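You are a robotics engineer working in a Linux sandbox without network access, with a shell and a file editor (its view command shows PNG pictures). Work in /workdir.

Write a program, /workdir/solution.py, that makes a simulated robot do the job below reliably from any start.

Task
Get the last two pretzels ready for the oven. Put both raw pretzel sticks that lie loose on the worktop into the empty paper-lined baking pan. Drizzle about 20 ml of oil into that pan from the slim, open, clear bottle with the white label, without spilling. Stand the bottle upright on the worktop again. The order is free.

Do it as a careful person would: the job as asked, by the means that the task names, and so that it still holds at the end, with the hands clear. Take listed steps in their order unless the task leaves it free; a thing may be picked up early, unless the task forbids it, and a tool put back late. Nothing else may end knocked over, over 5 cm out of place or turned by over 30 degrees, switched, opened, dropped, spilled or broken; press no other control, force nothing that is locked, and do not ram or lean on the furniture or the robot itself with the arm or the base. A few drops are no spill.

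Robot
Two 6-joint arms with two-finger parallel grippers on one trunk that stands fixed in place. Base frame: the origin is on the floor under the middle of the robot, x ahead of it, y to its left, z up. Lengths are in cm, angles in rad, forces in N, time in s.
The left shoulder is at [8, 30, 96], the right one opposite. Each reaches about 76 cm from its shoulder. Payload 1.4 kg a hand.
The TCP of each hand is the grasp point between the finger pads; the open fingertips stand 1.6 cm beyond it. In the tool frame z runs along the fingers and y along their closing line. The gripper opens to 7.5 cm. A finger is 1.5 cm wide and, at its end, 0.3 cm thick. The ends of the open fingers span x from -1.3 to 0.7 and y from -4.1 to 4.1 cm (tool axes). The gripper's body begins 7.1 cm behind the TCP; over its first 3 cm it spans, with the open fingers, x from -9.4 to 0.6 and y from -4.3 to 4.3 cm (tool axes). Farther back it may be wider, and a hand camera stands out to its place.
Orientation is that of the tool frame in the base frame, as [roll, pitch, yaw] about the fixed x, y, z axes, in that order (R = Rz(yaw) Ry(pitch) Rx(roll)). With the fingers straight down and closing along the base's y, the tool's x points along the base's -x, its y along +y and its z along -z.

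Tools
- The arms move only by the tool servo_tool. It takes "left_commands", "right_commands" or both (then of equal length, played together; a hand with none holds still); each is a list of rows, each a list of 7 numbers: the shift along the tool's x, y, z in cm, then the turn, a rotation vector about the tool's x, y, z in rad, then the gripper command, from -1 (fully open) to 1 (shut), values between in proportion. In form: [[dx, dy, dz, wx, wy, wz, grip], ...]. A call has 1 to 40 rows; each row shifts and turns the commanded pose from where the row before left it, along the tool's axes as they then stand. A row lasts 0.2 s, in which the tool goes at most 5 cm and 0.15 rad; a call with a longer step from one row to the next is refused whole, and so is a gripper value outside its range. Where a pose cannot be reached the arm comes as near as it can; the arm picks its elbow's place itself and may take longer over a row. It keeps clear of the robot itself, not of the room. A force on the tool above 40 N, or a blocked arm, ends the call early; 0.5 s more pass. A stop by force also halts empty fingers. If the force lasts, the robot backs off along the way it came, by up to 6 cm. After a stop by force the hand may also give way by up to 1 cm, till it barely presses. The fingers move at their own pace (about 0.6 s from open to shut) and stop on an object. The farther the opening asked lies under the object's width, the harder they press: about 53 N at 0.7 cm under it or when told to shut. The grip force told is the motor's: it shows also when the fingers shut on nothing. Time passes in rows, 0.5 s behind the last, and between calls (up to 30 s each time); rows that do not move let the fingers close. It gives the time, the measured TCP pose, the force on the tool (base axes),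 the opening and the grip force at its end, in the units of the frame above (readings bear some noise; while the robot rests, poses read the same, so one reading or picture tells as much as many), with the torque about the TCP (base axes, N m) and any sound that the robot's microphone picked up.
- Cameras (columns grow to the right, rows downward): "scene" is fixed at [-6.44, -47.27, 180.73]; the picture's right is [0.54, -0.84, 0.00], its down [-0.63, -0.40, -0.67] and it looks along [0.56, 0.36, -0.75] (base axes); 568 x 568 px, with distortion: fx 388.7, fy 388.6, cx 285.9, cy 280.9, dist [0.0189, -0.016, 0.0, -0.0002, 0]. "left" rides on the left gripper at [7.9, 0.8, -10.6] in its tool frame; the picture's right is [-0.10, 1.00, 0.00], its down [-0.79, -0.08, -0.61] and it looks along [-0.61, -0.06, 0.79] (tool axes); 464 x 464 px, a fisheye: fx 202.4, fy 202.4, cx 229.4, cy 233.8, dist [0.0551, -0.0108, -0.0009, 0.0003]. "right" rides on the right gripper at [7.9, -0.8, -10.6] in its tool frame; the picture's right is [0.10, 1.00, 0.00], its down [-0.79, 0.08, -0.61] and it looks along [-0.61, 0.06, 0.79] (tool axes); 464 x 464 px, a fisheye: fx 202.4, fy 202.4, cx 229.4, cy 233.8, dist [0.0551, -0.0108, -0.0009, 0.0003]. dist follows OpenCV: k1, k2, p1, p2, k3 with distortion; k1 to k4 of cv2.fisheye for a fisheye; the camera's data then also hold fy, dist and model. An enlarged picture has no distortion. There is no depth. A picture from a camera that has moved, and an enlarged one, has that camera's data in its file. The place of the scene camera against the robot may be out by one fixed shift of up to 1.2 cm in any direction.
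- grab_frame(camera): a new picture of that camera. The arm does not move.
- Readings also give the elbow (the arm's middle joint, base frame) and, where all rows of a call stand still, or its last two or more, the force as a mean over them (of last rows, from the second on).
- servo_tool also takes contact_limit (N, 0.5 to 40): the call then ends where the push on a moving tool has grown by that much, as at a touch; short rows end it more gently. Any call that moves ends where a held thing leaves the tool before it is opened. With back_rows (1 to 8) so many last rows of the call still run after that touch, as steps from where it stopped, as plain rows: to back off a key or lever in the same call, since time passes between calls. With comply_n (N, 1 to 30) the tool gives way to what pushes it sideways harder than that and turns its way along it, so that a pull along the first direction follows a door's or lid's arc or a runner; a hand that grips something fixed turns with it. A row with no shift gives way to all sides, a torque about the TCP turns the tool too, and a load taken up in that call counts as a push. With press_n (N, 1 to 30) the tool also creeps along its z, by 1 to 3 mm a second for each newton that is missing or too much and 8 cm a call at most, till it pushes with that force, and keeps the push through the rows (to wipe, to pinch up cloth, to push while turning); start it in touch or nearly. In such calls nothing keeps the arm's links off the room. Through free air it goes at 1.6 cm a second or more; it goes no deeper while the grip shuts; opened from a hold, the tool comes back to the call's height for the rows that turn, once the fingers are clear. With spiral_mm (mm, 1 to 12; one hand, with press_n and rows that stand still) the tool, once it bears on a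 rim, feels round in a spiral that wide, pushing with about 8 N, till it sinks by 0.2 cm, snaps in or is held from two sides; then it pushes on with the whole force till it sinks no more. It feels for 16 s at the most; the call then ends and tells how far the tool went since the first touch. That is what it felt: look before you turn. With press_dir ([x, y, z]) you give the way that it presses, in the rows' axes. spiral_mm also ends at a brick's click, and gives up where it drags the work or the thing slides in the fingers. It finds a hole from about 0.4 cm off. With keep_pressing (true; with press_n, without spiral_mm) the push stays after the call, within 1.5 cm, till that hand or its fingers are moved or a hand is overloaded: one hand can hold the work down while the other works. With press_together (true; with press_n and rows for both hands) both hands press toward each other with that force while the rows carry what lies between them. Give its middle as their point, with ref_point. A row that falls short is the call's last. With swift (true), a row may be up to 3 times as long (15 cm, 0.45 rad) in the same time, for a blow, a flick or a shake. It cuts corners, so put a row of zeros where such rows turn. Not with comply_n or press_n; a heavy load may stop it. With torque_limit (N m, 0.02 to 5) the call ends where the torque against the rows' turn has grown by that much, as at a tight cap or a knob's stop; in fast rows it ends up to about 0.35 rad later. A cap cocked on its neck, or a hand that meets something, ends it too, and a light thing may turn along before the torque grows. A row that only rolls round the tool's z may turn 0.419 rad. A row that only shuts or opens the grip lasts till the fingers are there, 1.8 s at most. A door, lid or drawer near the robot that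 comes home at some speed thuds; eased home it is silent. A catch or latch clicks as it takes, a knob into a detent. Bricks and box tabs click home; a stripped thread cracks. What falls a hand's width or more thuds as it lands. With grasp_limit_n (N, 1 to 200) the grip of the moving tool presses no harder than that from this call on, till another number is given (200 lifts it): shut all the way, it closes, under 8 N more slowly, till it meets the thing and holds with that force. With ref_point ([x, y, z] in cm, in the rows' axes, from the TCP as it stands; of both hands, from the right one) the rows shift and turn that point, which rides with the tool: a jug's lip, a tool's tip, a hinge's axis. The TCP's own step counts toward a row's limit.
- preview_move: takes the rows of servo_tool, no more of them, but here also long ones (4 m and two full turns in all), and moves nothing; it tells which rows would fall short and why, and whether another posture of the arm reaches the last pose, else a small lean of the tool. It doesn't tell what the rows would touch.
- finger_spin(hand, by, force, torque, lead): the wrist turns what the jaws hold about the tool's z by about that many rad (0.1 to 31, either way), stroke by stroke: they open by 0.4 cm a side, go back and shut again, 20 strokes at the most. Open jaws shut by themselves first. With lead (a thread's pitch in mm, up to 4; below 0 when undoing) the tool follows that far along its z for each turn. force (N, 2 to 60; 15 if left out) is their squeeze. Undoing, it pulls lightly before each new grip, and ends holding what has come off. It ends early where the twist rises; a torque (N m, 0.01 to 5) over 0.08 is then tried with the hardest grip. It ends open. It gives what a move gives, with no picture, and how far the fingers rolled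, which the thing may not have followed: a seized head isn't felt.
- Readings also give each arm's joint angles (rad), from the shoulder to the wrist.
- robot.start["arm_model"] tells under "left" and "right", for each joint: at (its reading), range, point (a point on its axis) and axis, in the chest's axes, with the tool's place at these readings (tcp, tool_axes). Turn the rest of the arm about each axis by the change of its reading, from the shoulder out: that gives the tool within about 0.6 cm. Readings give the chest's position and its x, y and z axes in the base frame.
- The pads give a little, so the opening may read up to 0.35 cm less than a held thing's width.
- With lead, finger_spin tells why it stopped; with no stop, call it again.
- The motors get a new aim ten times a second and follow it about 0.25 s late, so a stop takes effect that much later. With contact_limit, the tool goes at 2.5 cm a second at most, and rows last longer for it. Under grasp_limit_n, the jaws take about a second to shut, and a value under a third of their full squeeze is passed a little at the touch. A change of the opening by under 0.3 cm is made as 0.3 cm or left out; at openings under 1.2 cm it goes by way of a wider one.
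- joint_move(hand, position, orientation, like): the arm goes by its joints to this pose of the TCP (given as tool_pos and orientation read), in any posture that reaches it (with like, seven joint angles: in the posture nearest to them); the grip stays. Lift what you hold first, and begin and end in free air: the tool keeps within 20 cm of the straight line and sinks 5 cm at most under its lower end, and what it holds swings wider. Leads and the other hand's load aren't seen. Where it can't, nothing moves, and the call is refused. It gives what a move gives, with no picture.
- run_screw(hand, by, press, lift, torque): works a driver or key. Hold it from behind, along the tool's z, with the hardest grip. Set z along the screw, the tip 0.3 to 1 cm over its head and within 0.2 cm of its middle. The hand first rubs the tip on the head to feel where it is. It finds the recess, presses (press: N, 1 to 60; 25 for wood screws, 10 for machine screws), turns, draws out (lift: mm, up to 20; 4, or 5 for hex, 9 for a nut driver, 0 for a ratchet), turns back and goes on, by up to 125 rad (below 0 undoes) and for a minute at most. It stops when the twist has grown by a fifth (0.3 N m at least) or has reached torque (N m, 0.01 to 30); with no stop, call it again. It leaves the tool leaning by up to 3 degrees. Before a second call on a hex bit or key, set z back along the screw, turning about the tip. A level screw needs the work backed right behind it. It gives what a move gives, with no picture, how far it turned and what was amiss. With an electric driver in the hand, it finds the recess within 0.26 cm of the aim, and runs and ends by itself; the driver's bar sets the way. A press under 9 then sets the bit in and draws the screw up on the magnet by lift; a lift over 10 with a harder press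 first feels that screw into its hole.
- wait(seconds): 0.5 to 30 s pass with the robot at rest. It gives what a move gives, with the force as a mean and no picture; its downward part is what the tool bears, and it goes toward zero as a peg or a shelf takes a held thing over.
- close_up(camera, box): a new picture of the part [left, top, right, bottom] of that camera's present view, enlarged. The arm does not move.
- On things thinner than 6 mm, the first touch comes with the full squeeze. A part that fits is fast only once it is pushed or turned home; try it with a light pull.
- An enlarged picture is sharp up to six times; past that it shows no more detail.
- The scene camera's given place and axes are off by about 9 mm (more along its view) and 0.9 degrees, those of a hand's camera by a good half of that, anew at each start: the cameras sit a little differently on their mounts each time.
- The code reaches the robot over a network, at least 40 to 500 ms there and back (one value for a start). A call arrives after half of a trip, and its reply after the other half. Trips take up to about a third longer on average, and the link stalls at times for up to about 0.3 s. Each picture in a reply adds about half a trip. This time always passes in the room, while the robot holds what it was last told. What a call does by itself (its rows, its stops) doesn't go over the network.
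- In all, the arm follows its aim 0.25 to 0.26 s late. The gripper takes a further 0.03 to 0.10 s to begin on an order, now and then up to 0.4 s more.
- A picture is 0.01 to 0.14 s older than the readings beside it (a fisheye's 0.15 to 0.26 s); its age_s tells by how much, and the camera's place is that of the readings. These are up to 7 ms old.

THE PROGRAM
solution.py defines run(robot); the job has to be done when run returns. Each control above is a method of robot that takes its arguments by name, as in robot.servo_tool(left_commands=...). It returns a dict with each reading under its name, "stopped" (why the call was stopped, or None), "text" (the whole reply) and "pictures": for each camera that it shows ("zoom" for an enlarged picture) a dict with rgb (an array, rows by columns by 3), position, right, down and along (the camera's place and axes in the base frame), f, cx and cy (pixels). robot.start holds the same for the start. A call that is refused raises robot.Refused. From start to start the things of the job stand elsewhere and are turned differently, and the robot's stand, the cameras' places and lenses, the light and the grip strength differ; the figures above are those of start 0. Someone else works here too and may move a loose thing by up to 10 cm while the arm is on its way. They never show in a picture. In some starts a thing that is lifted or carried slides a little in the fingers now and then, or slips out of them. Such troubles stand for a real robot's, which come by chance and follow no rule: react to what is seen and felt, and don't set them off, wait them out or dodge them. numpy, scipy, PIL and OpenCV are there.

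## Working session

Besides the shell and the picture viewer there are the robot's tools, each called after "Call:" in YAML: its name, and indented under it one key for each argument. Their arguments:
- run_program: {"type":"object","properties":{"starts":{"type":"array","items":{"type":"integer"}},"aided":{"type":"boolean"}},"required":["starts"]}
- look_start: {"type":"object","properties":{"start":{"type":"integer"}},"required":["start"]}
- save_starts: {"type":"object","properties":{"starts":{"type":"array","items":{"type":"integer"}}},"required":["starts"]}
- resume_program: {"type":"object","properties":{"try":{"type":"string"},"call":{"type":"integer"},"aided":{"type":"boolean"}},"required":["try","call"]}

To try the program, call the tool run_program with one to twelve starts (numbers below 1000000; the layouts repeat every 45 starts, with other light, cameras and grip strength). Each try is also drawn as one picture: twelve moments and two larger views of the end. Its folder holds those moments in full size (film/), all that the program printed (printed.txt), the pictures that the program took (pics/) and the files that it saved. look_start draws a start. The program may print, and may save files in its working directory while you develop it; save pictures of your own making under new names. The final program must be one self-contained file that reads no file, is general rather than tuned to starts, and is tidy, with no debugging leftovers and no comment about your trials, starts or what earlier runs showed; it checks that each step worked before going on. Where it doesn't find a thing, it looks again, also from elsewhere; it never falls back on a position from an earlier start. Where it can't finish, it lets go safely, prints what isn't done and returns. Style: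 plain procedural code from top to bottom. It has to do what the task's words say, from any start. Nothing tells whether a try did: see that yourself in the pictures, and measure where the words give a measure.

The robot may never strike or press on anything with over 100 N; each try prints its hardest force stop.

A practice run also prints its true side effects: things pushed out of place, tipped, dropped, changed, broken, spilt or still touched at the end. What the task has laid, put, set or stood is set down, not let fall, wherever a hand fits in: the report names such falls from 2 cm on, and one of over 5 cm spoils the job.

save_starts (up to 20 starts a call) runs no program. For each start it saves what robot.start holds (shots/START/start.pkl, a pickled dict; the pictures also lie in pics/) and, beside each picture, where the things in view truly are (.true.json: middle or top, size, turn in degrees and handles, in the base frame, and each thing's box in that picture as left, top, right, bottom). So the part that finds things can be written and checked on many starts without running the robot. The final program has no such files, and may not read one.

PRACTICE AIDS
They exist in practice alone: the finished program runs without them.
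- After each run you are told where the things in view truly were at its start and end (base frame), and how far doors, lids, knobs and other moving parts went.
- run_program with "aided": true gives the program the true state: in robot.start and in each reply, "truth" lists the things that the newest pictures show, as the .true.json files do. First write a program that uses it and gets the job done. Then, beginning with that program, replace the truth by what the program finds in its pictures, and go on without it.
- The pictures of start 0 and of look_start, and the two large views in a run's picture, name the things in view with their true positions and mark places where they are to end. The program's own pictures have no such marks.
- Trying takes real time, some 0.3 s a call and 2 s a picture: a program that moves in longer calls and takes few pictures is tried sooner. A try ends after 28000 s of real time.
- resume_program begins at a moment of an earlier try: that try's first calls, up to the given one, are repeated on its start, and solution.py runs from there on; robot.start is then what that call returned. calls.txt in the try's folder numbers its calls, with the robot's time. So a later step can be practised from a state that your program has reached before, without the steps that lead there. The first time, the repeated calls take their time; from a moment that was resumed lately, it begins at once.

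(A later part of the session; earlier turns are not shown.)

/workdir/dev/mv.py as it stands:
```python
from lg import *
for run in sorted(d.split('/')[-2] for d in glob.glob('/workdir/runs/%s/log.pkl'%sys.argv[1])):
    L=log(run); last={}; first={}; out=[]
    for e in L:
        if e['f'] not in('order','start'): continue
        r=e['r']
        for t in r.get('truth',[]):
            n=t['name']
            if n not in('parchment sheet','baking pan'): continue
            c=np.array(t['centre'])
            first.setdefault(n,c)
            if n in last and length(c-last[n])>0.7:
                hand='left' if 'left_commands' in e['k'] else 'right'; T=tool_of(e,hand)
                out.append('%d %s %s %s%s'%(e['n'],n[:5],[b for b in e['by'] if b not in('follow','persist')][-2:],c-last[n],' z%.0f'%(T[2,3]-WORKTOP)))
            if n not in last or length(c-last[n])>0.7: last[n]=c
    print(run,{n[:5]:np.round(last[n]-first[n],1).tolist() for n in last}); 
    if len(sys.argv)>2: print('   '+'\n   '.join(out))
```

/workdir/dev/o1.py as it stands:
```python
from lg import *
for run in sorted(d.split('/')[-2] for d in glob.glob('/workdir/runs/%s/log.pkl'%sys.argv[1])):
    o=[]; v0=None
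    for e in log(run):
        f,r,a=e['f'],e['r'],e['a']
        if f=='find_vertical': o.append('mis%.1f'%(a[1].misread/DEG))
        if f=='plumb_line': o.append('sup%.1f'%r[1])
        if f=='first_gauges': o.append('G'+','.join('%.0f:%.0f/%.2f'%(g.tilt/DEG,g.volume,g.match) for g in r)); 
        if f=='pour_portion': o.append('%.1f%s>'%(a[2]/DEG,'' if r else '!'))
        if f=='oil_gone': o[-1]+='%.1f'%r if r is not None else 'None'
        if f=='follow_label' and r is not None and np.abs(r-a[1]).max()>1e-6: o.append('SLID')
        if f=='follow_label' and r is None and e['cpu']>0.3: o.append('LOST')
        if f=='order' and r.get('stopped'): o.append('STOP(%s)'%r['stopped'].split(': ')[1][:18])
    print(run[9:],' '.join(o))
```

Call:
run_program:
  starts: [78,79,80,81,82,83,84,85,86,88,89,109]
  aided: true

```text
start 78: the program ran to its end; ended at 289 s after 184 calls; force stops 0; side effects: stick near on the floor; picture: runs/018_start78/film.png
truly, at the start (base frame, cm): pretzel stick middle [44.2, 20.9, 92.8]; baking pan middle [50.9, -10.3, 92.7], turned -98.0 degrees; pretzel stick middle [53.7, 18.7, 92.9]; oil bottle middle [47.2, -40.9, 102.1], turned 110.0 degrees; worktop top [69.0, -59.0, 91.8], turned -90.0 degrees; oil bottle cap middle [52.0, -50.0, 92.5], turned -90.0 degrees; gap cover strip middle [60.1, 35.2, 91.2], turned -90.0 degrees; cutlery drawer middle [57.5, -37.2, 77.0], slid to 0.0 (shut 0.0, open 40.0); utensil drawer middle [57.4, 10.6, 77.0], slid to 0.0 (shut 0.0, open 40.0); parchment sheet middle [51.6, -9.8, 92.7], its own corners [[33.2, 6.2, 93.9], [29.9, -20.3, 94.0], [69.6, -25.9, 94.0], [73.4, 0.6, 94.6]], 100% lying open; pastry brush middle [65.0, -52.0, 92.4], turned -86.0 degrees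; ramekin middle [71.0, -35.0, 94.1], turned -90.0 degrees
truly, at the end (base frame, cm): pretzel stick middle [27.3, 19.9, 1.3]; baking pan middle [50.9, -10.3, 92.7], turned -98.0 degrees; pretzel stick middle [51.7, -3.3, 93.4]; oil bottle middle [47.9, -41.2, 102.1], turned 110.0 degrees; worktop top [69.0, -59.0, 91.8], turned -90.0 degrees; oil bottle cap middle [52.0, -50.0, 92.5], turned -90.0 degrees; parchment sheet middle [53.0, -11.1, 92.9], its own corners [[35.1, 5.3, 93.1], [31.0, -21.0, 93.4], [71.0, -27.6, 94.4], [73.9, -1.0, 96.0]], 98% lying open; gap cover strip middle [60.1, 35.2, 91.2], turned -90.0 degrees
truly, parts that move: cutlery drawer slides from 0 (shut) to 400 (open) mm: 0 at the start, 0 to 0 on the way, 0 at the end; utensil drawer slides from 0 (shut) to 400 (open) mm: 0 at the start, 0 to 0 on the way, 0 at the end; corn starch box flap turns from 0 (shut) to 170 (open) degrees: 100 at the start, 100 to 100 on the way, 100 at the end; baking soda box flap turns from 0 (shut) to 170 (open) degrees: 84 at the start, 84 to 84 on the way, 84 at the end
Sticks laid in the pan: 2. Oil poured: 19.2 ml.
real 3098 s

start 79: the program ran to its end; ended at 257 s after 158 calls; force stops 0; side effects: none; picture: runs/018_start79/film.png
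truly, at the start (base frame, cm): pretzel stick middle [44.2, 20.9, 92.8]; baking pan middle [53.7, -10.1, 92.7], turned 91.0 degrees; pretzel stick middle [53.7, 18.7, 92.9]; oil bottle middle [56.6, -41.2, 102.1], turned 93.0 degrees; worktop top [69.0, -59.0, 91.8], turned -90.0 degrees; oil bottle cap middle [52.0, -50.0, 92.5], turned -90.0 degrees; cutlery drawer middle [57.5, -37.2, 77.0], slid to 0.0 (shut 0.0, open 40.0); gap cover strip middle [60.1, 35.2, 91.2], turned -90.0 degrees; utensil drawer middle [57.4, 10.6, 77.0], slid to 0.0 (shut 0.0, open 40.0); parchment sheet middle [53.1, -10.7, 92.7], its own corners [[73.8, -23.5, 93.9], [72.8, 3.2, 93.9], [32.8, 2.3, 94.0], [33.3, -24.5, 94.6]], 99% lying open; pastry brush middle [65.0, -52.0, 92.4], turned -86.0 degrees; ramekin middle [71.0, -35.0, 94.1], turned -90.0 degrees
truly, at the end (base frame, cm): pretzel stick middle [45.1, -10.0, 93.3]; baking pan middle [53.7, -10.1, 92.7], turned 91.0 degrees; pretzel stick middle [54.9, -9.1, 93.4]; oil bottle middle [57.4, -41.4, 102.1], turned 93.0 degrees; worktop top [69.0, -59.0, 91.8], turned -90.0 degrees; oil bottle cap middle [52.0, -50.0, 92.5], turned -90.0 degrees; parchment sheet middle [53.0, -10.3, 92.7], its own corners [[73.4, -23.5, 93.9], [72.9, 3.2, 93.9], [32.7, 2.9, 93.5], [33.3, -23.8, 95.0]], 99% lying open; gap cover strip middle [60.1, 35.2, 91.2], turned -90.0 degrees
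truly, parts that move: cutlery drawer slides from 0 (shut) to 400 (open) mm: 0 at the start, 0 to 0 on the way, 0 at the end; utensil drawer slides from 0 (shut) to 400 (open) mm: 0 at the start, 0 to 0 on the way, 0 at the end; corn starch box flap turns from 0 (shut) to 170 (open) degrees: 100 at the start, 100 to 100 on the way, 100 at the end; baking soda box flap turns from 0 (shut) to 170 (open) degrees: 84 at the start, 84 to 84 on the way, 84 at the end
Sticks laid in the pan: 2. Oil poured: 19.6 ml.
real 2791 s

start 80: the program ran to its end; ended at 299 s after 185 calls; force stops 0; side effects: none; picture: runs/018_start80/film.png
truly, at the start (base frame, cm): pretzel stick middle [39.2, 25.9, 92.8]; baking pan middle [51.0, -3.0, 92.7], turned -90.0 degrees; pretzel stick middle [48.7, 23.7, 92.9]; oil bottle middle [52.3, -22.8, 102.1], turned 129.0 degrees; worktop top [64.0, -54.0, 91.8], turned -90.0 degrees; oil bottle cap middle [47.0, -45.0, 92.5], turned -90.0 degrees; gap cover strip middle [55.1, 40.2, 91.2], turned -90.0 degrees; utensil drawer middle [52.4, 15.6, 77.0], slid to 0.0 (shut 0.0, open 40.0); pastry brush middle [60.0, -47.0, 92.4], turned -86.0 degrees; parchment sheet middle [51.6, -2.4, 92.7], its own corners [[31.3, 10.9, 94.0], [31.5, -15.8, 93.9], [71.7, -15.9, 94.0], [71.7, 10.9, 94.6]], 99% lying open; cutlery drawer middle [52.5, -32.2, 77.0], slid to 0.0 (shut 0.0, open 40.0)
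truly, at the end (base frame, cm): pretzel stick middle [40.7, -5.8, 93.3]; baking pan middle [51.0, -3.0, 92.7], turned -90.0 degrees; pretzel stick middle [53.1, -4.0, 93.3]; oil bottle middle [53.1, -22.6, 102.1], turned 126.0 degrees; worktop top [64.0, -54.0, 91.8], turned -90.0 degrees; oil bottle cap middle [47.0, -45.0, 92.5], turned -90.0 degrees; gap cover strip middle [55.1, 40.2, 91.2], turned -90.0 degrees; parchment sheet middle [51.3, -3.0, 92.7], its own corners [[31.4, 10.9, 94.0], [31.1, -15.9, 94.2], [71.3, -16.9, 93.6], [71.4, 9.9, 94.8]], 100% lying open
truly, parts that move: utensil drawer slides from 0 (shut) to 400 (open) mm: 0 at the start, 0 to 0 on the way, 0 at the end; cutlery drawer slides from 0 (shut) to 400 (open) mm: 0 at the start, 0 to 0 on the way, 0 at the end; corn starch box flap turns from 0 (shut) to 170 (open) degrees: 100 at the start, 100 to 100 on the way, 100 at the end; right front burner knob turns from 0 (shut) to 290 (open) degrees: 0 at the start, 0 to 0 on the way, 0 at the end; baking soda box flap turns from 0 (shut) to 170 (open) degrees: 84 at the start, 84 to 84 on the way, 84 at the end
Sticks laid in the pan: 2. Oil poured: 20.0 ml.
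real 3384 s

start 81: the program ran to its end; ended at 275 s after 189 calls; force stops 0; side effects: none; picture: runs/018_start81/film.png
truly, at the start (base frame, cm): pretzel stick middle [44.2, 20.9, 92.8]; baking pan middle [50.6, -13.9, 92.7], turned -89.0 degrees; pretzel stick middle [53.7, 18.7, 92.9]; oil bottle middle [54.7, -39.9, 102.1], turned -102.0 degrees; worktop top [69.0, -59.0, 91.8], turned -90.0 degrees; oil bottle cap middle [52.0, -50.0, 92.5], turned -90.0 degrees; cutlery drawer middle [57.5, -37.2, 77.0], slid to 0.0 (shut 0.0, open 40.0); gap cover strip middle [60.1, 35.2, 91.2], turned -90.0 degrees; parchment sheet middle [51.2, -13.4, 92.7], its own corners [[30.4, -0.7, 93.9], [31.6, -27.4, 93.9], [71.7, -26.2, 94.1], [71.0, 0.6, 94.5]], 100% lying open; utensil drawer middle [57.4, 10.6, 77.0], slid to 0.0 (shut 0.0, open 40.0); pastry brush middle [65.0, -52.0, 92.4], turned -86.0 degrees; ramekin middle [71.0, -35.0, 94.1], turned -90.0 degrees
truly, at the end (base frame, cm): pretzel stick middle [45.1, -15.5, 93.5]; baking pan middle [50.6, -13.9, 92.7], turned -89.0 degrees; pretzel stick middle [51.7, -14.1, 93.4]; oil bottle middle [55.4, -40.0, 102.1], turned -102.0 degrees; worktop top [69.0, -59.0, 91.8], turned -90.0 degrees; parchment sheet middle [51.6, -14.1, 92.8], its own corners [[30.8, -2.4, 94.3], [32.4, -29.1, 93.7], [72.5, -25.8, 94.4], [70.6, 0.9, 94.4]], 100% lying open; oil bottle cap middle [52.0, -50.0, 92.5], turned -90.0 degrees; gap cover strip middle [60.1, 35.2, 91.2], turned -90.0 degrees
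truly, parts that move: cutlery drawer slides from 0 (shut) to 400 (open) mm: 0 at the start, 0 to 0 on the way, 0 at the end; utensil drawer slides from 0 (shut) to 400 (open) mm: 0 at the start, 0 to 0 on the way, 0 at the end; corn starch box flap turns from 0 (shut) to 170 (open) degrees: 100 at the start, 100 to 100 on the way, 100 at the end; baking soda box flap turns from 0 (shut) to 170 (open) degrees: 84 at the start, 84 to 84 on the way, 84 at the end
Sticks laid in the pan: 1. Oil poured: 19.9 ml.
Not done: 1 of the two sticks could not be laid in the pan.
real 2864 s

start 82: the program ran to its end; ended at 255 s after 164 calls; force stops 0; side effects: none; picture: runs/018_start82/film.png
truly, at the start (base frame, cm): pretzel stick middle [44.2, 10.9, 92.8]; baking pan middle [53.8, -16.1, 92.7], turned -84.0 degrees; pretzel stick middle [53.7, 8.7, 92.9]; oil bottle middle [56.5, -41.9, 102.1], turned -149.0 degrees; gap cover strip middle [60.1, 25.2, 91.2], turned -90.0 degrees; oil bottle cap middle [52.0, -60.0, 92.5], turned -90.0 degrees; cutlery drawer middle [57.5, -47.2, 77.0], slid to 0.0 (shut 0.0, open 40.0); parchment sheet middle [54.3, -15.5, 92.7], its own corners [[32.7, -4.4, 94.0], [35.8, -30.9, 93.9], [75.7, -26.6, 94.0], [72.9, 0.0, 94.6]], 100% lying open
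truly, at the end (base frame, cm): pretzel stick middle [58.9, -11.7, 93.4]; baking pan middle [53.8, -16.1, 92.7], turned -84.0 degrees; pretzel stick middle [44.5, -14.4, 93.4]; oil bottle middle [57.2, -42.0, 102.1], turned -146.0 degrees; worktop top [69.0, -69.0, 91.8], turned -90.0 degrees; parchment sheet middle [52.3, -17.9, 93.0], its own corners [[29.5, -10.4, 95.6], [36.4, -36.2, 94.0], [75.3, -25.3, 94.0], [68.4, 0.2, 94.4]], 100% lying open; gap cover strip middle [60.1, 25.2, 91.2], turned -90.0 degrees; hood light switch middle [53.6, 44.1, 151.4], turned to 10.0 degrees (shut -10.0, open 10.0)
truly, parts that move: cutlery drawer slides from 0 (shut) to 400 (open) mm: 0 at the start, 0 to 0 on the way, 0 at the end; hood light switch turns from -10 (shut) to 10 (open) degrees: 10 at the start, 10 to 10 on the way, 10 at the end; utensil drawer slides from 0 (shut) to 400 (open) mm: 0 at the start, 0 to 0 on the way, 0 at the end; baking soda box flap turns from 0 (shut) to 170 (open) degrees: 84 at the start, 84 to 84 on the way, 84 at the end; corn starch box flap turns from 0 (shut) to 170 (open) degrees: 100 at the start, 100 to 100 on the way, 100 at the end
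Sticks laid in the pan: 2. Oil poured: 19.6 ml.
real 2952 s

start 83: the program ran to its end; ended at 325 s after 160 calls; force stops 0; side effects: none; picture: runs/018_start83/film.png
truly, at the start (base frame, cm): pretzel stick middle [39.2, 25.9, 92.8]; baking pan middle [47.1, -2.2, 92.7], turned -83.0 degrees; pretzel stick middle [48.7, 23.7, 92.9]; oil bottle middle [47.3, -33.8, 102.1], turned 156.0 degrees; worktop top [64.0, -54.0, 91.8], turned -90.0 degrees; oil bottle cap middle [47.0, -45.0, 92.5], turned -90.0 degrees; gap cover strip middle [55.1, 40.2, 91.2], turned -90.0 degrees; utensil drawer middle [52.4, 15.6, 77.0], slid to 0.0 (shut 0.0, open 40.0); parchment sheet middle [47.6, -1.6, 92.7], its own corners [[25.7, 9.0, 94.1], [29.5, -17.4, 93.9], [69.2, -12.3, 94.0], [65.9, 14.2, 94.6]], 100% lying open; pastry brush middle [60.0, -47.0, 92.4], turned -86.0 degrees; cutlery drawer middle [52.5, -32.2, 77.0], slid to 0.0 (shut 0.0, open 40.0)
truly, at the end (base frame, cm): pretzel stick middle [34.7, -4.8, 93.3]; baking pan middle [47.1, -2.2, 92.7], turned -83.0 degrees; pretzel stick middle [51.0, 0.5, 93.4]; oil bottle middle [48.3, -34.0, 102.1], turned 151.0 degrees; worktop top [64.0, -54.0, 91.8], turned -90.0 degrees; oil bottle cap middle [47.0, -45.0, 92.5], turned -90.0 degrees; gap cover strip middle [55.1, 40.2, 91.2], turned -90.0 degrees; parchment sheet middle [46.3, -3.3, 92.8], its own corners [[26.2, 7.7, 95.3], [27.9, -18.6, 93.0], [68.1, -14.0, 93.7], [64.5, 12.5, 93.8]], 96% lying open
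truly, parts that move: utensil drawer slides from 0 (shut) to 400 (open) mm: 0 at the start, 0 to 0 on the way, 0 at the end; cutlery drawer slides from 0 (shut) to 400 (open) mm: 0 at the start, 0 to 0 on the way, 0 at the end; baking soda box flap turns from 0 (shut) to 170 (open) degrees: 84 at the start, 84 to 84 on the way, 84 at the end; corn starch box flap turns from 0 (shut) to 170 (open) degrees: 100 at the start, 100 to 100 on the way, 100 at the end
Sticks laid in the pan: 2. Oil poured: 19.5 ml.
real 3096 s

start 84: the program ran to its end; ended at 329 s after 169 calls; force stops 0; side effects: none; picture: runs/018_start84/film.png
truly, at the start (base frame, cm): pretzel stick middle [49.2, 10.9, 92.8]; baking pan middle [57.1, -19.3, 92.7], turned -72.0 degrees; pretzel stick middle [58.7, 8.7, 92.9]; oil bottle middle [47.6, -52.8, 102.1], turned 150.0 degrees; worktop top [74.0, -69.0, 91.8], turned -90.0 degrees; parchment sheet middle [57.5, -18.6, 92.7], its own corners [[34.0, -12.2, 94.0], [42.6, -37.5, 93.9], [80.7, -25.1, 94.0], [72.5, 0.4, 94.6]], 100% lying open; gap cover strip middle [65.1, 25.2, 91.2], turned -90.0 degrees; oil bottle cap middle [57.0, -60.0, 92.5], turned -90.0 degrees; cutlery drawer middle [62.5, -47.2, 77.0], slid to 0.0 (shut 0.0, open 40.0); utensil drawer middle [62.4, 0.6, 77.0], slid to 0.0 (shut 0.0, open 40.0)
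truly, at the end (base frame, cm): pretzel stick middle [48.2, -22.8, 93.3]; baking pan middle [57.1, -19.3, 92.7], turned -72.0 degrees; pretzel stick middle [58.5, -18.7, 93.5]; oil bottle middle [48.3, -53.3, 102.1], turned 149.0 degrees; worktop top [74.0, -69.0, 91.8], turned -90.0 degrees; parchment sheet middle [56.7, -18.2, 92.9], its own corners [[34.4, -9.2, 95.2], [40.6, -35.2, 95.3], [79.2, -27.1, 93.9], [72.8, -1.2, 95.3]], 97% lying open
truly, parts that move: cutlery drawer slides from 0 (shut) to 400 (open) mm: 0 at the start, 0 to 0 on the way, 0 at the end; utensil drawer slides from 0 (shut) to 400 (open) mm: 0 at the start, 0 to 0 on the way, 0 at the end; baking soda box flap turns from 0 (shut) to 170 (open) degrees: 84 at the start, 84 to 84 on the way, 84 at the end; corn starch box flap turns from 0 (shut) to 170 (open) degrees: 100 at the start, 100 to 100 on the way, 100 at the end
Sticks laid in the pan: 2. Oil poured: 19.5 ml.
real 3353 s

start 85: the program ran to its end; ended at 265 s after 178 calls; force stops 0; side effects: none; picture: runs/018_start85/film.png
truly, at the start (base frame, cm): pretzel stick middle [39.2, 25.9, 92.8]; baking pan middle [47.7, -0.6, 92.7], turned 90.0 degrees; pretzel stick middle [48.7, 23.7, 92.9]; oil bottle middle [48.2, -22.9, 102.1], turned -48.0 degrees; oil bottle cap middle [47.0, -45.0, 92.5], turned -90.0 degrees; gap cover strip middle [55.1, 40.2, 91.2], turned -90.0 degrees; parchment sheet middle [47.1, -1.1, 92.7], its own corners [[67.5, -14.4, 93.9], [67.1, 12.3, 93.9], [27.0, 12.3, 94.0], [27.0, -14.5, 94.6]], 99% lying open; utensil drawer middle [52.4, 15.6, 77.0], slid to 0.0 (shut 0.0, open 40.0); pastry brush middle [60.0, -47.0, 92.4], turned -86.0 degrees; cutlery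 drawer middle [52.5, -32.2, 77.0], slid to 0.0 (shut 0.0, open 40.0)
truly, at the end (base frame, cm): pretzel stick middle [36.9, -1.8, 93.3]; baking pan middle [47.7, -0.6, 92.7], turned 90.0 degrees; pretzel stick middle [55.2, 4.0, 93.4]; oil bottle middle [48.9, -22.9, 102.1], turned -48.0 degrees; worktop top [64.0, -54.0, 91.8], turned -90.0 degrees; oil bottle cap middle [47.0, -45.0, 92.5], turned -90.0 degrees; gap cover strip middle [55.1, 40.2, 91.2], turned -90.0 degrees; parchment sheet middle [46.2, -1.7, 92.8], its own corners [[66.9, -14.5, 93.9], [66.2, 12.1, 92.3], [26.3, 11.2, 94.8], [26.5, -15.5, 95.0]], 97% lying open
truly, parts that move: utensil drawer slides from 0 (shut) to 400 (open) mm: 0 at the start, 0 to 0 on the way, 0 at the end; cutlery drawer slides from 0 (shut) to 400 (open) mm: 0 at the start, 0 to 0 on the way, 0 at the end; corn starch box flap turns from 0 (shut) to 170 (open) degrees: 100 at the start, 100 to 100 on the way, 100 at the end; baking soda box flap turns from 0 (shut) to 170 (open) degrees: 84 at the start, 84 to 84 on the way, 84 at the end
Sticks laid in the pan: 2. Oil poured: 20.1 ml.
real 3117 s

start 86: the program ran to its end; ended at 257 s after 160 calls; force stops 0; side effects: none; picture: runs/018_start86/film.png
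truly, at the start (base frame, cm): pretzel stick middle [39.2, 25.9, 92.8]; baking pan middle [51.0, -3.0, 92.7], turned -90.0 degrees; pretzel stick middle [48.7, 23.7, 92.9]; oil bottle middle [51.2, -30.7, 102.1], turned 5.0 degrees; oil bottle cap middle [47.0, -45.0, 92.5], turned -90.0 degrees; gap cover strip middle [55.1, 40.2, 91.2], turned -90.0 degrees; utensil drawer middle [52.4, 15.6, 77.0], slid to 0.0 (shut 0.0, open 40.0); pastry brush middle [60.0, -47.0, 92.4], turned -86.0 degrees; parchment sheet middle [51.6, -2.4, 92.7], its own corners [[31.3, 10.9, 94.0], [31.5, -15.8, 93.9], [71.7, -15.9, 94.0], [71.7, 10.9, 94.6]], 99% lying open; cutlery drawer middle [52.5, -32.2, 77.0], slid to 0.0 (shut 0.0, open 40.0)
truly, at the end (base frame, cm): pretzel stick middle [39.4, -5.0, 93.3]; baking pan middle [51.0, -3.0, 92.7], turned -90.0 degrees; pretzel stick middle [57.4, -1.2, 93.4]; oil bottle middle [52.0, -30.6, 102.1], turned 5.0 degrees; worktop top [64.0, -54.0, 91.8], turned -90.0 degrees; oil bottle cap middle [47.0, -45.0, 92.5], turned -90.0 degrees; gap cover strip middle [55.1, 40.2, 91.2], turned -90.0 degrees; parchment sheet middle [50.9, -2.9, 92.7], its own corners [[31.2, 10.1, 94.7], [31.5, -16.5, 93.8], [71.2, -15.9, 93.9], [70.8, 10.8, 94.2]], 98% lying open
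truly, parts that move: utensil drawer slides from 0 (shut) to 400 (open) mm: 0 at the start, 0 to 0 on the way, 0 at the end; cutlery drawer slides from 0 (shut) to 400 (open) mm: 0 at the start, 0 to 0 on the way, 0 at the end; corn starch box flap turns from 0 (shut) to 170 (open) degrees: 100 at the start, 100 to 100 on the way, 100 at the end; baking soda box flap turns from 0 (shut) to 170 (open) degrees: 84 at the start, 84 to 84 on the way, 84 at the end
Sticks laid in the pan: 2. Oil poured: 19.6 ml.
real 2815 s

start 88: the program ran to its end; ended at 273 s after 167 calls; force stops 0; side effects: none; picture: runs/018_start88/film.png
truly, at the start (base frame, cm): pretzel stick middle [44.2, 10.9, 92.8]; baking pan middle [51.9, -22.9, 92.7], turned 87.0 degrees; pretzel stick middle [53.7, 8.7, 92.9]; oil bottle middle [43.3, -50.8, 102.1], turned -172.0 degrees; worktop top [69.0, -69.0, 91.8], turned -90.0 degrees; gap cover strip middle [60.1, 25.2, 91.2], turned -90.0 degrees; oil bottle cap middle [52.0, -60.0, 92.5], turned -90.0 degrees; parchment sheet middle [51.3, -23.4, 92.7], its own corners [[70.9, -37.8, 93.9], [71.9, -11.1, 94.0], [31.9, -9.0, 94.0], [30.5, -35.7, 94.6]], 100% lying open; cutlery drawer middle [57.5, -47.2, 77.0], slid to 0.0 (shut 0.0, open 40.0)
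truly, at the end (base frame, cm): pretzel stick middle [54.1, -19.7, 93.3]; baking pan middle [51.9, -22.9, 92.7], turned 87.0 degrees; pretzel stick middle [54.7, -31.0, 93.4]; oil bottle middle [44.1, -51.3, 102.1], turned -168.0 degrees; worktop top [69.0, -69.0, 91.8], turned -90.0 degrees; parchment sheet middle [49.5, -22.9, 92.8], its own corners [[69.1, -37.2, 93.5], [70.6, -10.8, 92.6], [30.2, -8.3, 94.1], [28.6, -35.0, 95.4]], 100% lying open; gap cover strip middle [60.1, 25.2, 91.2], turned -90.0 degrees; hood light switch middle [53.6, 44.1, 151.4], turned to 10.0 degrees (shut -10.0, open 10.0)
truly, parts that move: cutlery drawer slides from 0 (shut) to 400 (open) mm: 0 at the start, 0 to 0 on the way, 0 at the end; utensil drawer slides from 0 (shut) to 400 (open) mm: 0 at the start, 0 to 0 on the way, 0 at the end; corn starch box flap turns from 0 (shut) to 170 (open) degrees: 100 at the start, 100 to 100 on the way, 100 at the end; baking soda box flap turns from 0 (shut) to 170 (open) degrees: 84 at the start, 84 to 84 on the way, 84 at the end; right front burner knob turns from 0 (shut) to 290 (open) degrees: 0 at the start, 0 to 0 on the way, 0 at the end; hood light switch turns from -10 (shut) to 10 (open) degrees: 10 at the start, 10 to 10 on the way, 10 at the end
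Sticks laid in the pan: 2. Oil poured: 19.1 ml.
real 3149 s

start 89: the program ran to its end; ended at 297 s after 144 calls; force stops 0; side effects: none; picture: runs/018_start89/film.png
truly, at the start (base frame, cm): pretzel stick middle [39.2, 25.9, 92.8]; baking pan middle [51.0, -3.0, 92.7], turned -90.0 degrees; pretzel stick middle [48.7, 23.7, 92.9]; oil bottle middle [56.6, -26.8, 102.1], turned -1.0 degrees; worktop top [64.0, -54.0, 91.8], turned -90.0 degrees; oil bottle cap middle [47.0, -45.0, 92.5], turned -90.0 degrees; gap cover strip middle [55.1, 40.2, 91.2], turned -90.0 degrees; utensil drawer middle [52.4, 15.6, 77.0], slid to 0.0 (shut 0.0, open 40.0); pastry brush middle [60.0, -47.0, 92.4], turned -86.0 degrees; parchment sheet middle [51.6, -2.4, 92.7], its own corners [[31.3, 10.9, 94.0], [31.5, -15.8, 93.9], [71.7, -15.9, 94.0], [71.7, 10.9, 94.6]], 99% lying open; cutlery drawer middle [52.5, -32.2, 77.0], slid to 0.0 (shut 0.0, open 40.0)
truly, at the end (base frame, cm): pretzel stick middle [47.8, -8.3, 93.8]; baking pan middle [51.0, -3.0, 92.7], turned -90.0 degrees; pretzel stick middle [46.7, -8.3, 93.5]; oil bottle middle [57.4, -26.6, 102.1], turned -1.0 degrees; worktop top [64.0, -54.0, 91.8], turned -90.0 degrees; oil bottle cap middle [45.7, -46.9, 92.5], turned -90.0 degrees; gap cover strip middle [55.1, 40.2, 91.2], turned -90.0 degrees; parchment sheet middle [52.1, -10.3, 94.1], its own corners [[31.4, -2.9, 97.2], [36.2, -23.8, 102.7], [74.2, -18.3, 96.8], [67.0, 7.5, 96.9]], 84% lying open
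truly, parts that move: utensil drawer slides from 0 (shut) to 400 (open) mm: 0 at the start, 0 to 0 on the way, 0 at the end; cutlery drawer slides from 0 (shut) to 400 (open) mm: 0 at the start, 0 to 0 on the way, 0 at the end; right front burner knob turns from 0 (shut) to 290 (open) degrees: 0 at the start, 0 to 0 on the way, 0 at the end; corn starch box flap turns from 0 (shut) to 170 (open) degrees: 100 at the start, 100 to 100 on the way, 100 at the end; baking soda box flap turns from 0 (shut) to 170 (open) degrees: 84 at the start, 84 to 84 on the way, 84 at the end
Sticks laid in the pan: 2. Oil poured: 22.7 ml.
real 1890 s

start 109: the program ran to its end; ended at 261 s after 153 calls; force stops 0; side effects: none; picture: runs/018_start109/film.png
truly, at the start (base frame, cm): pretzel stick middle [30.6, 46.0, 92.8]; baking pan middle [58.8, 29.7, 92.7], turned -56.0 degrees; pretzel stick middle [38.9, 51.2, 92.9]; oil bottle middle [72.1, 0.4, 102.1], turned -33.0 degrees; worktop top [104.7, 7.1, 91.8], turned -45.0 degrees; gap cover strip middle [31.7, 67.4, 91.2], turned -45.0 degrees; utensil drawer middle [47.2, 48.1, 77.0], slid to 0.0 (shut 0.0, open 40.0); parchment sheet middle [59.0, 30.5, 92.7], its own corners [[34.7, 30.2, 93.9], [49.9, 8.2, 94.0], [83.1, 30.5, 94.0], [68.4, 52.8, 94.5]], 100% lying open
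truly, at the end (base frame, cm): pretzel stick middle [67.5, 37.3, 93.6]; baking pan middle [58.8, 29.7, 92.7], turned -56.0 degrees; pretzel stick middle [55.6, 26.4, 93.4]; oil bottle middle [72.5, 0.9, 102.1], turned -40.0 degrees; worktop top [104.7, 7.1, 91.8], turned -45.0 degrees; parchment sheet middle [58.5, 29.9, 92.7], its own corners [[34.2, 29.8, 94.4], [49.4, 7.7, 94.3], [82.7, 29.9, 93.8], [67.8, 52.2, 94.3]], 100% lying open
truly, parts that move: utensil drawer slides from 0 (shut) to 400 (open) mm: 0 at the start, 0 to 0 on the way, 0 at the end; right front burner knob turns from 0 (shut) to 290 (open) degrees: 0 at the start, 0 to 0 on the way, 0 at the end; corn starch box flap turns from 0 (shut) to 170 (open) degrees: 100 at the start, 100 to 100 on the way, 100 at the end; baking soda box flap turns from 0 (shut) to 170 (open) degrees: 84 at the start, 84 to 84 on the way, 84 at the end; cutlery drawer slides from 0 (shut) to 400 (open) mm: 0 at the start, 0 to 0 on the way, 0 at the end
Sticks laid in the pan: 2. Oil poured: 19.2 ml.
real 2774 s
```

```bash
cd /workdir/dev && python3 o1.py '018_start*' | cut -c1-260; python3 k4.py '018_start*' | cut -c1-230; python3 mv.py '018_start89' v;  python3 mv.py '018_start78' v
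```

```text
109 SLID sup6.3 mis-3.7 G68:93/0.86,74:91/0.90,62:93/0.81,80:92/0.83 91.7>0.2 93.0> SLID9.2 92.8>11.1 92.9>12.7 93.1>16.1 92.9>19.8
78 sup3.2 mis5.2 G68:93/0.79,74:94/0.85,62:92/0.64,80:99/0.75 91.7>0.7 92.8>0.1 93.9>0.2 95.0>0.1 96.2>1.4 97.2>9.6 97.1>14.5 97.0>16.5 96.9>17.7 96.9>19.0 96.9>19.4
79 sup4.9 mis-1.2 G68:84/0.82,74:83/0.76,62:84/0.81,80:84/0.78 92.2>0.7 93.3>4.9 93.6>9.5 93.7>15.2 93.6>16.3 93.6>18.3 93.6>18.8 93.5>20.0
80 sup4.8 mis0.0 SLID G68:79/0.73,74:78/0.70,62:80/0.85,80:79/0.69 92.5>1.1 93.5>5.3 93.9>10.4 93.9>12.8 94.1>14.2 94.1> SLID14.6 94.2>15.4 94.3>15.9 94.4>17.3 94.4>17.8 94.5> SLID21.0
81 sup3.3 mis2.3 G68:83/0.81,74:78/0.78,62:85/0.86,80:78/0.71 92.4>3.4 93.0>9.5 93.1>12.5 93.1>14.8 93.1>17.4 93.1>18.2 93.1>20.7
82 sup3.9 mis1.7 G68:86/0.80,74:84/0.79,62:86/0.72,80:84/0.77 92.2>0.9 93.3>3.6 93.8>6.0 94.1>13.2 94.0>15.9 93.9>17.3 93.9>18.8 93.9> SLID20.3
83 SLID sup3.7 mis2.6 G68:89/0.81,74:88/0.66,80:90/0.66,62:89/0.53 92.0>0.5 93.1>7.7 93.2>9.9 93.4>10.9 93.6>13.4 93.6>15.4 93.7>18.9 93.4>19.8
84 STOP(the held thing lef) sup6.1 mis-1.6 G68:86/0.86,74:84/0.89,62:86/0.83,80:86/0.87 92.1>0.4 93.4>5.8 93.6>9.6 93.7>13.4 93.7>15.0 93.8>15.8 93.8>17.7 93.8>18.9 93.8>19.7
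85 sup4.3 mis-2.5 G68:95/0.82,74:94/0.65,80:95/0.66,62:96/0.45 91.6>0.9 92.7>6.8 92.9>9.4 93.0>11.3 93.2>13.1 93.3>16.3 93.2>17.6 93.2>19.2 93.1>20.6
86 sup4.1 mis2.9 G68:58/0.74,74:55/0.68,62:61/0.87,80:54/0.68 93.9>2.1 94.8>7.7 95.0>10.4 95.2>14.5 95.2>17.5 95.1>18.1 95.1>20.1
88 sup6.7 mis-5.0 SLID G68:106/0.85,74:107/0.86,62:105/0.72,80:109/0.87 91.0>-0.2 92.2> SLID1.9 93.0>6.7 93.1>12.5 93.1>15.0 93.0>15.4 93.1>17.5 93.0>18.7 93.0>18.8
89 STOP(the held thing lef) sup3.4 mis2.7 G68:66/0.92,74:58/0.86,80:56/0.84 93.9>22.5
109 l lean 12 cant 0: 0s z1 o2.18 (-1.4 -0.4) | 5s z15 o1.48 (-5.8 -1.6) | 6s z10 o1.44 (-6.0 -2.3) | 9s z3 o1.44 (-2.5 -1.1) | 10s z3 o4.24 (-2.2 -1.5)
109 l lean 30 cant 1: 0s z1 o2.22 (-1.2 -0.4) | 5s z14 o1.50 (-5.1 -2.3) | 7s z8 o1.46 (-6.7 -4.2) | 9s z5 o1.46 (-4.4 -2.4) | 11s z5 o4.16 (-3.1 -2.8)
78 l lean 36 cant -0: 0s z2 o2.21 (-1.4 -0.7) | 5s z14 o1.59 (-7.5 -3.7) | 6s z8 o1.28 (-6.8 -4.0) | 9s z5 o1.27 (-4.2 -3.3) | 10s z4 o4.16 (-3.4 -3.1)
78 l lean 36 cant 2: 0s z2 o2.08 (-1.6 -0.9) | 6s z15 o1.34 (-7.8 -3.8) | 7s z9 o1.32 (-7.4 -4.1) | 10s z5 o1.33 (-4.0 -3.3) | 11s z5 o4.24 (-4.3 -3.1)
79 l lean 30 cant 0: 0s z2 o2.40 (-1.5 -0.7) | 5s z14 o1.65 (-6.9 -2.2) | 6s z9 o1.62 (-7.1 -2.4) | 8s z5 o1.30 (-4.1 -2.4) | 10s z4 o4.20 (-4.0 -3.5)
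79 l lean 42 cant 1: 0s z2 o2.10 (-1.6 -0.6) | 4s z14 o1.73 (-7.1 -1.3) | 6s z9 o1.40 (-7.2 -1.7) | 8s z5 o1.38 (-4.5 -1.5) | 9s z5 o4.17 (-4.1 -3.1)
80 l lean 12 cant 0: 0s z1 o2.46 (-1.2 -0.5) | 4s z15 o1.69 (-4.7 -1.8) | 6s z10 o1.66 (-4.9 -2.6) | 8s z3 o1.66 (-2.7 -1.8) | 10s z3 o4.15 (-2.0 -1.4)
80 l lean 36 cant 8: 0s z1 o2.06 (-1.0 -0.4) | 4s z14 o1.32 (-5.2 -2.4) | 6s z10 o1.30 (-7.6 -6.2) | 9s z3 o1.30 (-1.5 -0.9) | 10s z2 o4.20 (-1.8 -0.7)
81 l lean 36 cant 0: 0s z1 o2.48 (-1.0 -0.3) | 5s z14 o1.86 (-5.7 -3.2) | 6s z8 o1.86 (-5.4 -3.5) | 8s z5 o1.52 (-4.3 -2.5) | 10s z5 o4.22 (-4.7 -2.8)
81 l lean 42 cant -0: 0s z1 o2.10 (-1.2 -0.1) | 4s z14 o1.72 (-4.9 -1.3) | 6s z8 o1.38 (-5.3 -1.6) | 8s z5 o1.36 (-4.9 -1.5) | 10s z5 o4.16 (-3.7 -2.8)
82 l lean 43 cant 6: 0s z2 o2.10 (-2.0 -0.8) | 4s z13 o1.38 (-10.3 -2.0) | 6s z11 o1.34 (-9.3 -1.9) | 8s z4 o1.34 (-3.1 -1.9) | 9s z4 o4.24 (-2.9 -2.4)
82 r lean 37 cant -9: 0s z2 o2.38 (-1.7 -1.2) | 6s z14 o1.63 (-7.2 -4.2) | 8s z10 o1.63 (-7.6 -4.1) | 10s z5 o1.30 (-4.4 -2.8) | 11s z5 o4.19 (-4.0 -3.1)
83 l lean 12 cant -0: 0s z2 o2.42 (-1.4 -0.7) | 5s z15 o1.68 (-6.0 -3.1) | 7s z10 o1.64 (-5.5 -4.2) | 10s z3 o1.64 (-2.5 -1.9) | 12s z3 o4.25 (-2.0 -1.1)
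83 l lean 30 cant -0: 0s z2 o2.15 (-1.4 -0.4) | 5s z15 o1.48 (-6.5 -2.1) | 8s z9 o1.17 (-6.5 -2.8) | 10s z4 o1.17 (-2.4 -1.7) | 12s z3 o4.17 (-2.3 -1.6)
84 r lean 36 cant -34: 0s z2 o1.78 (-1.9 -0.9) | 6s z13 o0.89 (-6.6 -3.9)! | 7s z15 o0.89 (-7.0 -4.0) | 9s z12 o0.89 (-6.1 -4.0) | 12s z7 o0.89 (-5.7 -4.5) | 14s z7 o4.19 (-6.2 -5.3)
84 l lean 43 cant 1: 0s z2 o2.27 (-1.7 -0.8) | 5s z14 o1.65 (-7.4 -2.2) | 7s z10 o1.32 (-8.9 -3.2) | 10s z5 o1.32 (-4.3 -2.3) | 11s z5 o4.21 (-4.4 -3.1)
85 l lean 6 cant 0: 0s z2 o2.47 (-1.4 -0.6) | 4s z15 o1.75 (-5.0 -2.9) | 5s z9 o1.75 (-4.8 -3.4) | 8s z3 o1.75 (-2.8 -1.9) | 9s z3 o4.26 (-2.2 -1.5)
85 l lean 36 cant -0: 0s z2 o2.13 (-1.4 -0.4) | 5s z15 o1.37 (-5.8 -2.2) | 7s z8 o1.37 (-5.7 -2.5) | 9s z4 o1.37 (-3.5 -2.3) | 11s z4 o4.14 (-3.6 -2.4)
86 l lean 12 cant -1: 0s z2 o2.40 (-1.3 -0.6) | 5s z14 o1.66 (-5.3 -3.0) | 6s z10 o1.64 (-5.4 -3.7) | 9s z3 o1.64 (-2.7 -2.1) | 10s z3 o4.24 (-2.1 -1.4)
86 l lean 36 cant 3: 0s z1 o2.26 (-1.2 -0.2) | 5s z15 o1.52 (-5.8 -2.7) | 7s z8 o1.52 (-6.1 -2.1) | 10s z5 o1.52 (-4.0 -1.8) | 11s z4 o4.20 (-3.5 -2.6)
88 r lean 43 cant -12: 0s z2 o2.07 (-1.8 -1.4) | 6s z14 o1.31 (-8.0 -1.3) | 8s z10 o1.31 (-7.3 -1.2) | 10s z4 o1.31 (-2.7 -1.4) | 11s z4 o4.21 (-2.6 -2.4)
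88 r lean 49 cant -21: 0s z2 o2.20 (-1.8 -0.8) | 7s z14 o1.46 (-6.1 -3.2) | 8s z9 o1.46 (-6.0 -3.1) | 10s z4 o1.46 (-3.6 -2.5) | 12s z4 o4.16 (-3.1 -2.7)
89 l lean 37 cant 2: 0s z2 o2.10 (-2.1 -1.5) | 6s z14 o1.32 (-11.3 -1.7) | 11s z14 o0.90 (-12.2 -1.2)! | 13s z15 o0.90 (-13.2 -1.9) | 20s z16 o0.87 (-12.6 -2.1) | 23s z13 o0.87 (-10.8 -3.6) | 25s z7 o0.90 (-5.9 -3.6) | 27s z6 o4.2
89 l lean -12 cant 3: 0s z2 o2.40 (-1.5 -0.8) | 9s z26 o1.62 (-8.8 1.2) | 14s z16 o1.62 (-10.8 -4.8) | 15s z17 o1.62 (-11.7 -5.9) | 18s z14 o1.29 (-8.9 -4.5) | 23s z9 o1.26 (-6.8 -3.3) | 26s z4 o1.26 (-3.4 -0.2) | 28s z7 o4.17 (-6
018_start89 {'bakin': [0.0, 0.0, 0.0], 'parch': [0.6, -8.2, 1.4]}
   23 parch ['carry_stick', 'ferry'] [ 1.1 -9.8  0.8] z14
   28 parch ['carry_stick', 'ferry'] [-2.6 -1.8 -0.1] z15
   32 parch ['carry_stick', 'ferry'] [ 1.6 -2.1  1.1] z16
   35 parch ['move_stick', 'put_down'] [0.1 2.2 0. ] z7
   68 parch ['put_down', 'glide'] [ 0.2  0.3 -0.9] z9
   69 parch ['move_stick', 'put_down'] [1.6 0.4 0.4] z4
   71 parch ['release_stick', 'glide'] [-1.4  2.6  0.1] z7
018_start78 {'bakin': [0.0, 0.0, 0.0], 'parch': [1.4, -1.4, 0.2]}
   23 parch ['put_down', 'glide'] [-1.5  0.2  0. ] z8
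   24 parch ['move_stick', 'put_down'] [ 1.5 -1.9  0.2] z5
   27 parch ['release_stick', 'glide'] [2.1 1.7 0. ] z10
   60 parch ['put_down', 'glide'] [-1.3 -0.1 -0.1] z9
   61 parch ['move_stick', 'put_down'] [ 0.6 -1.3  0.1] z5
```

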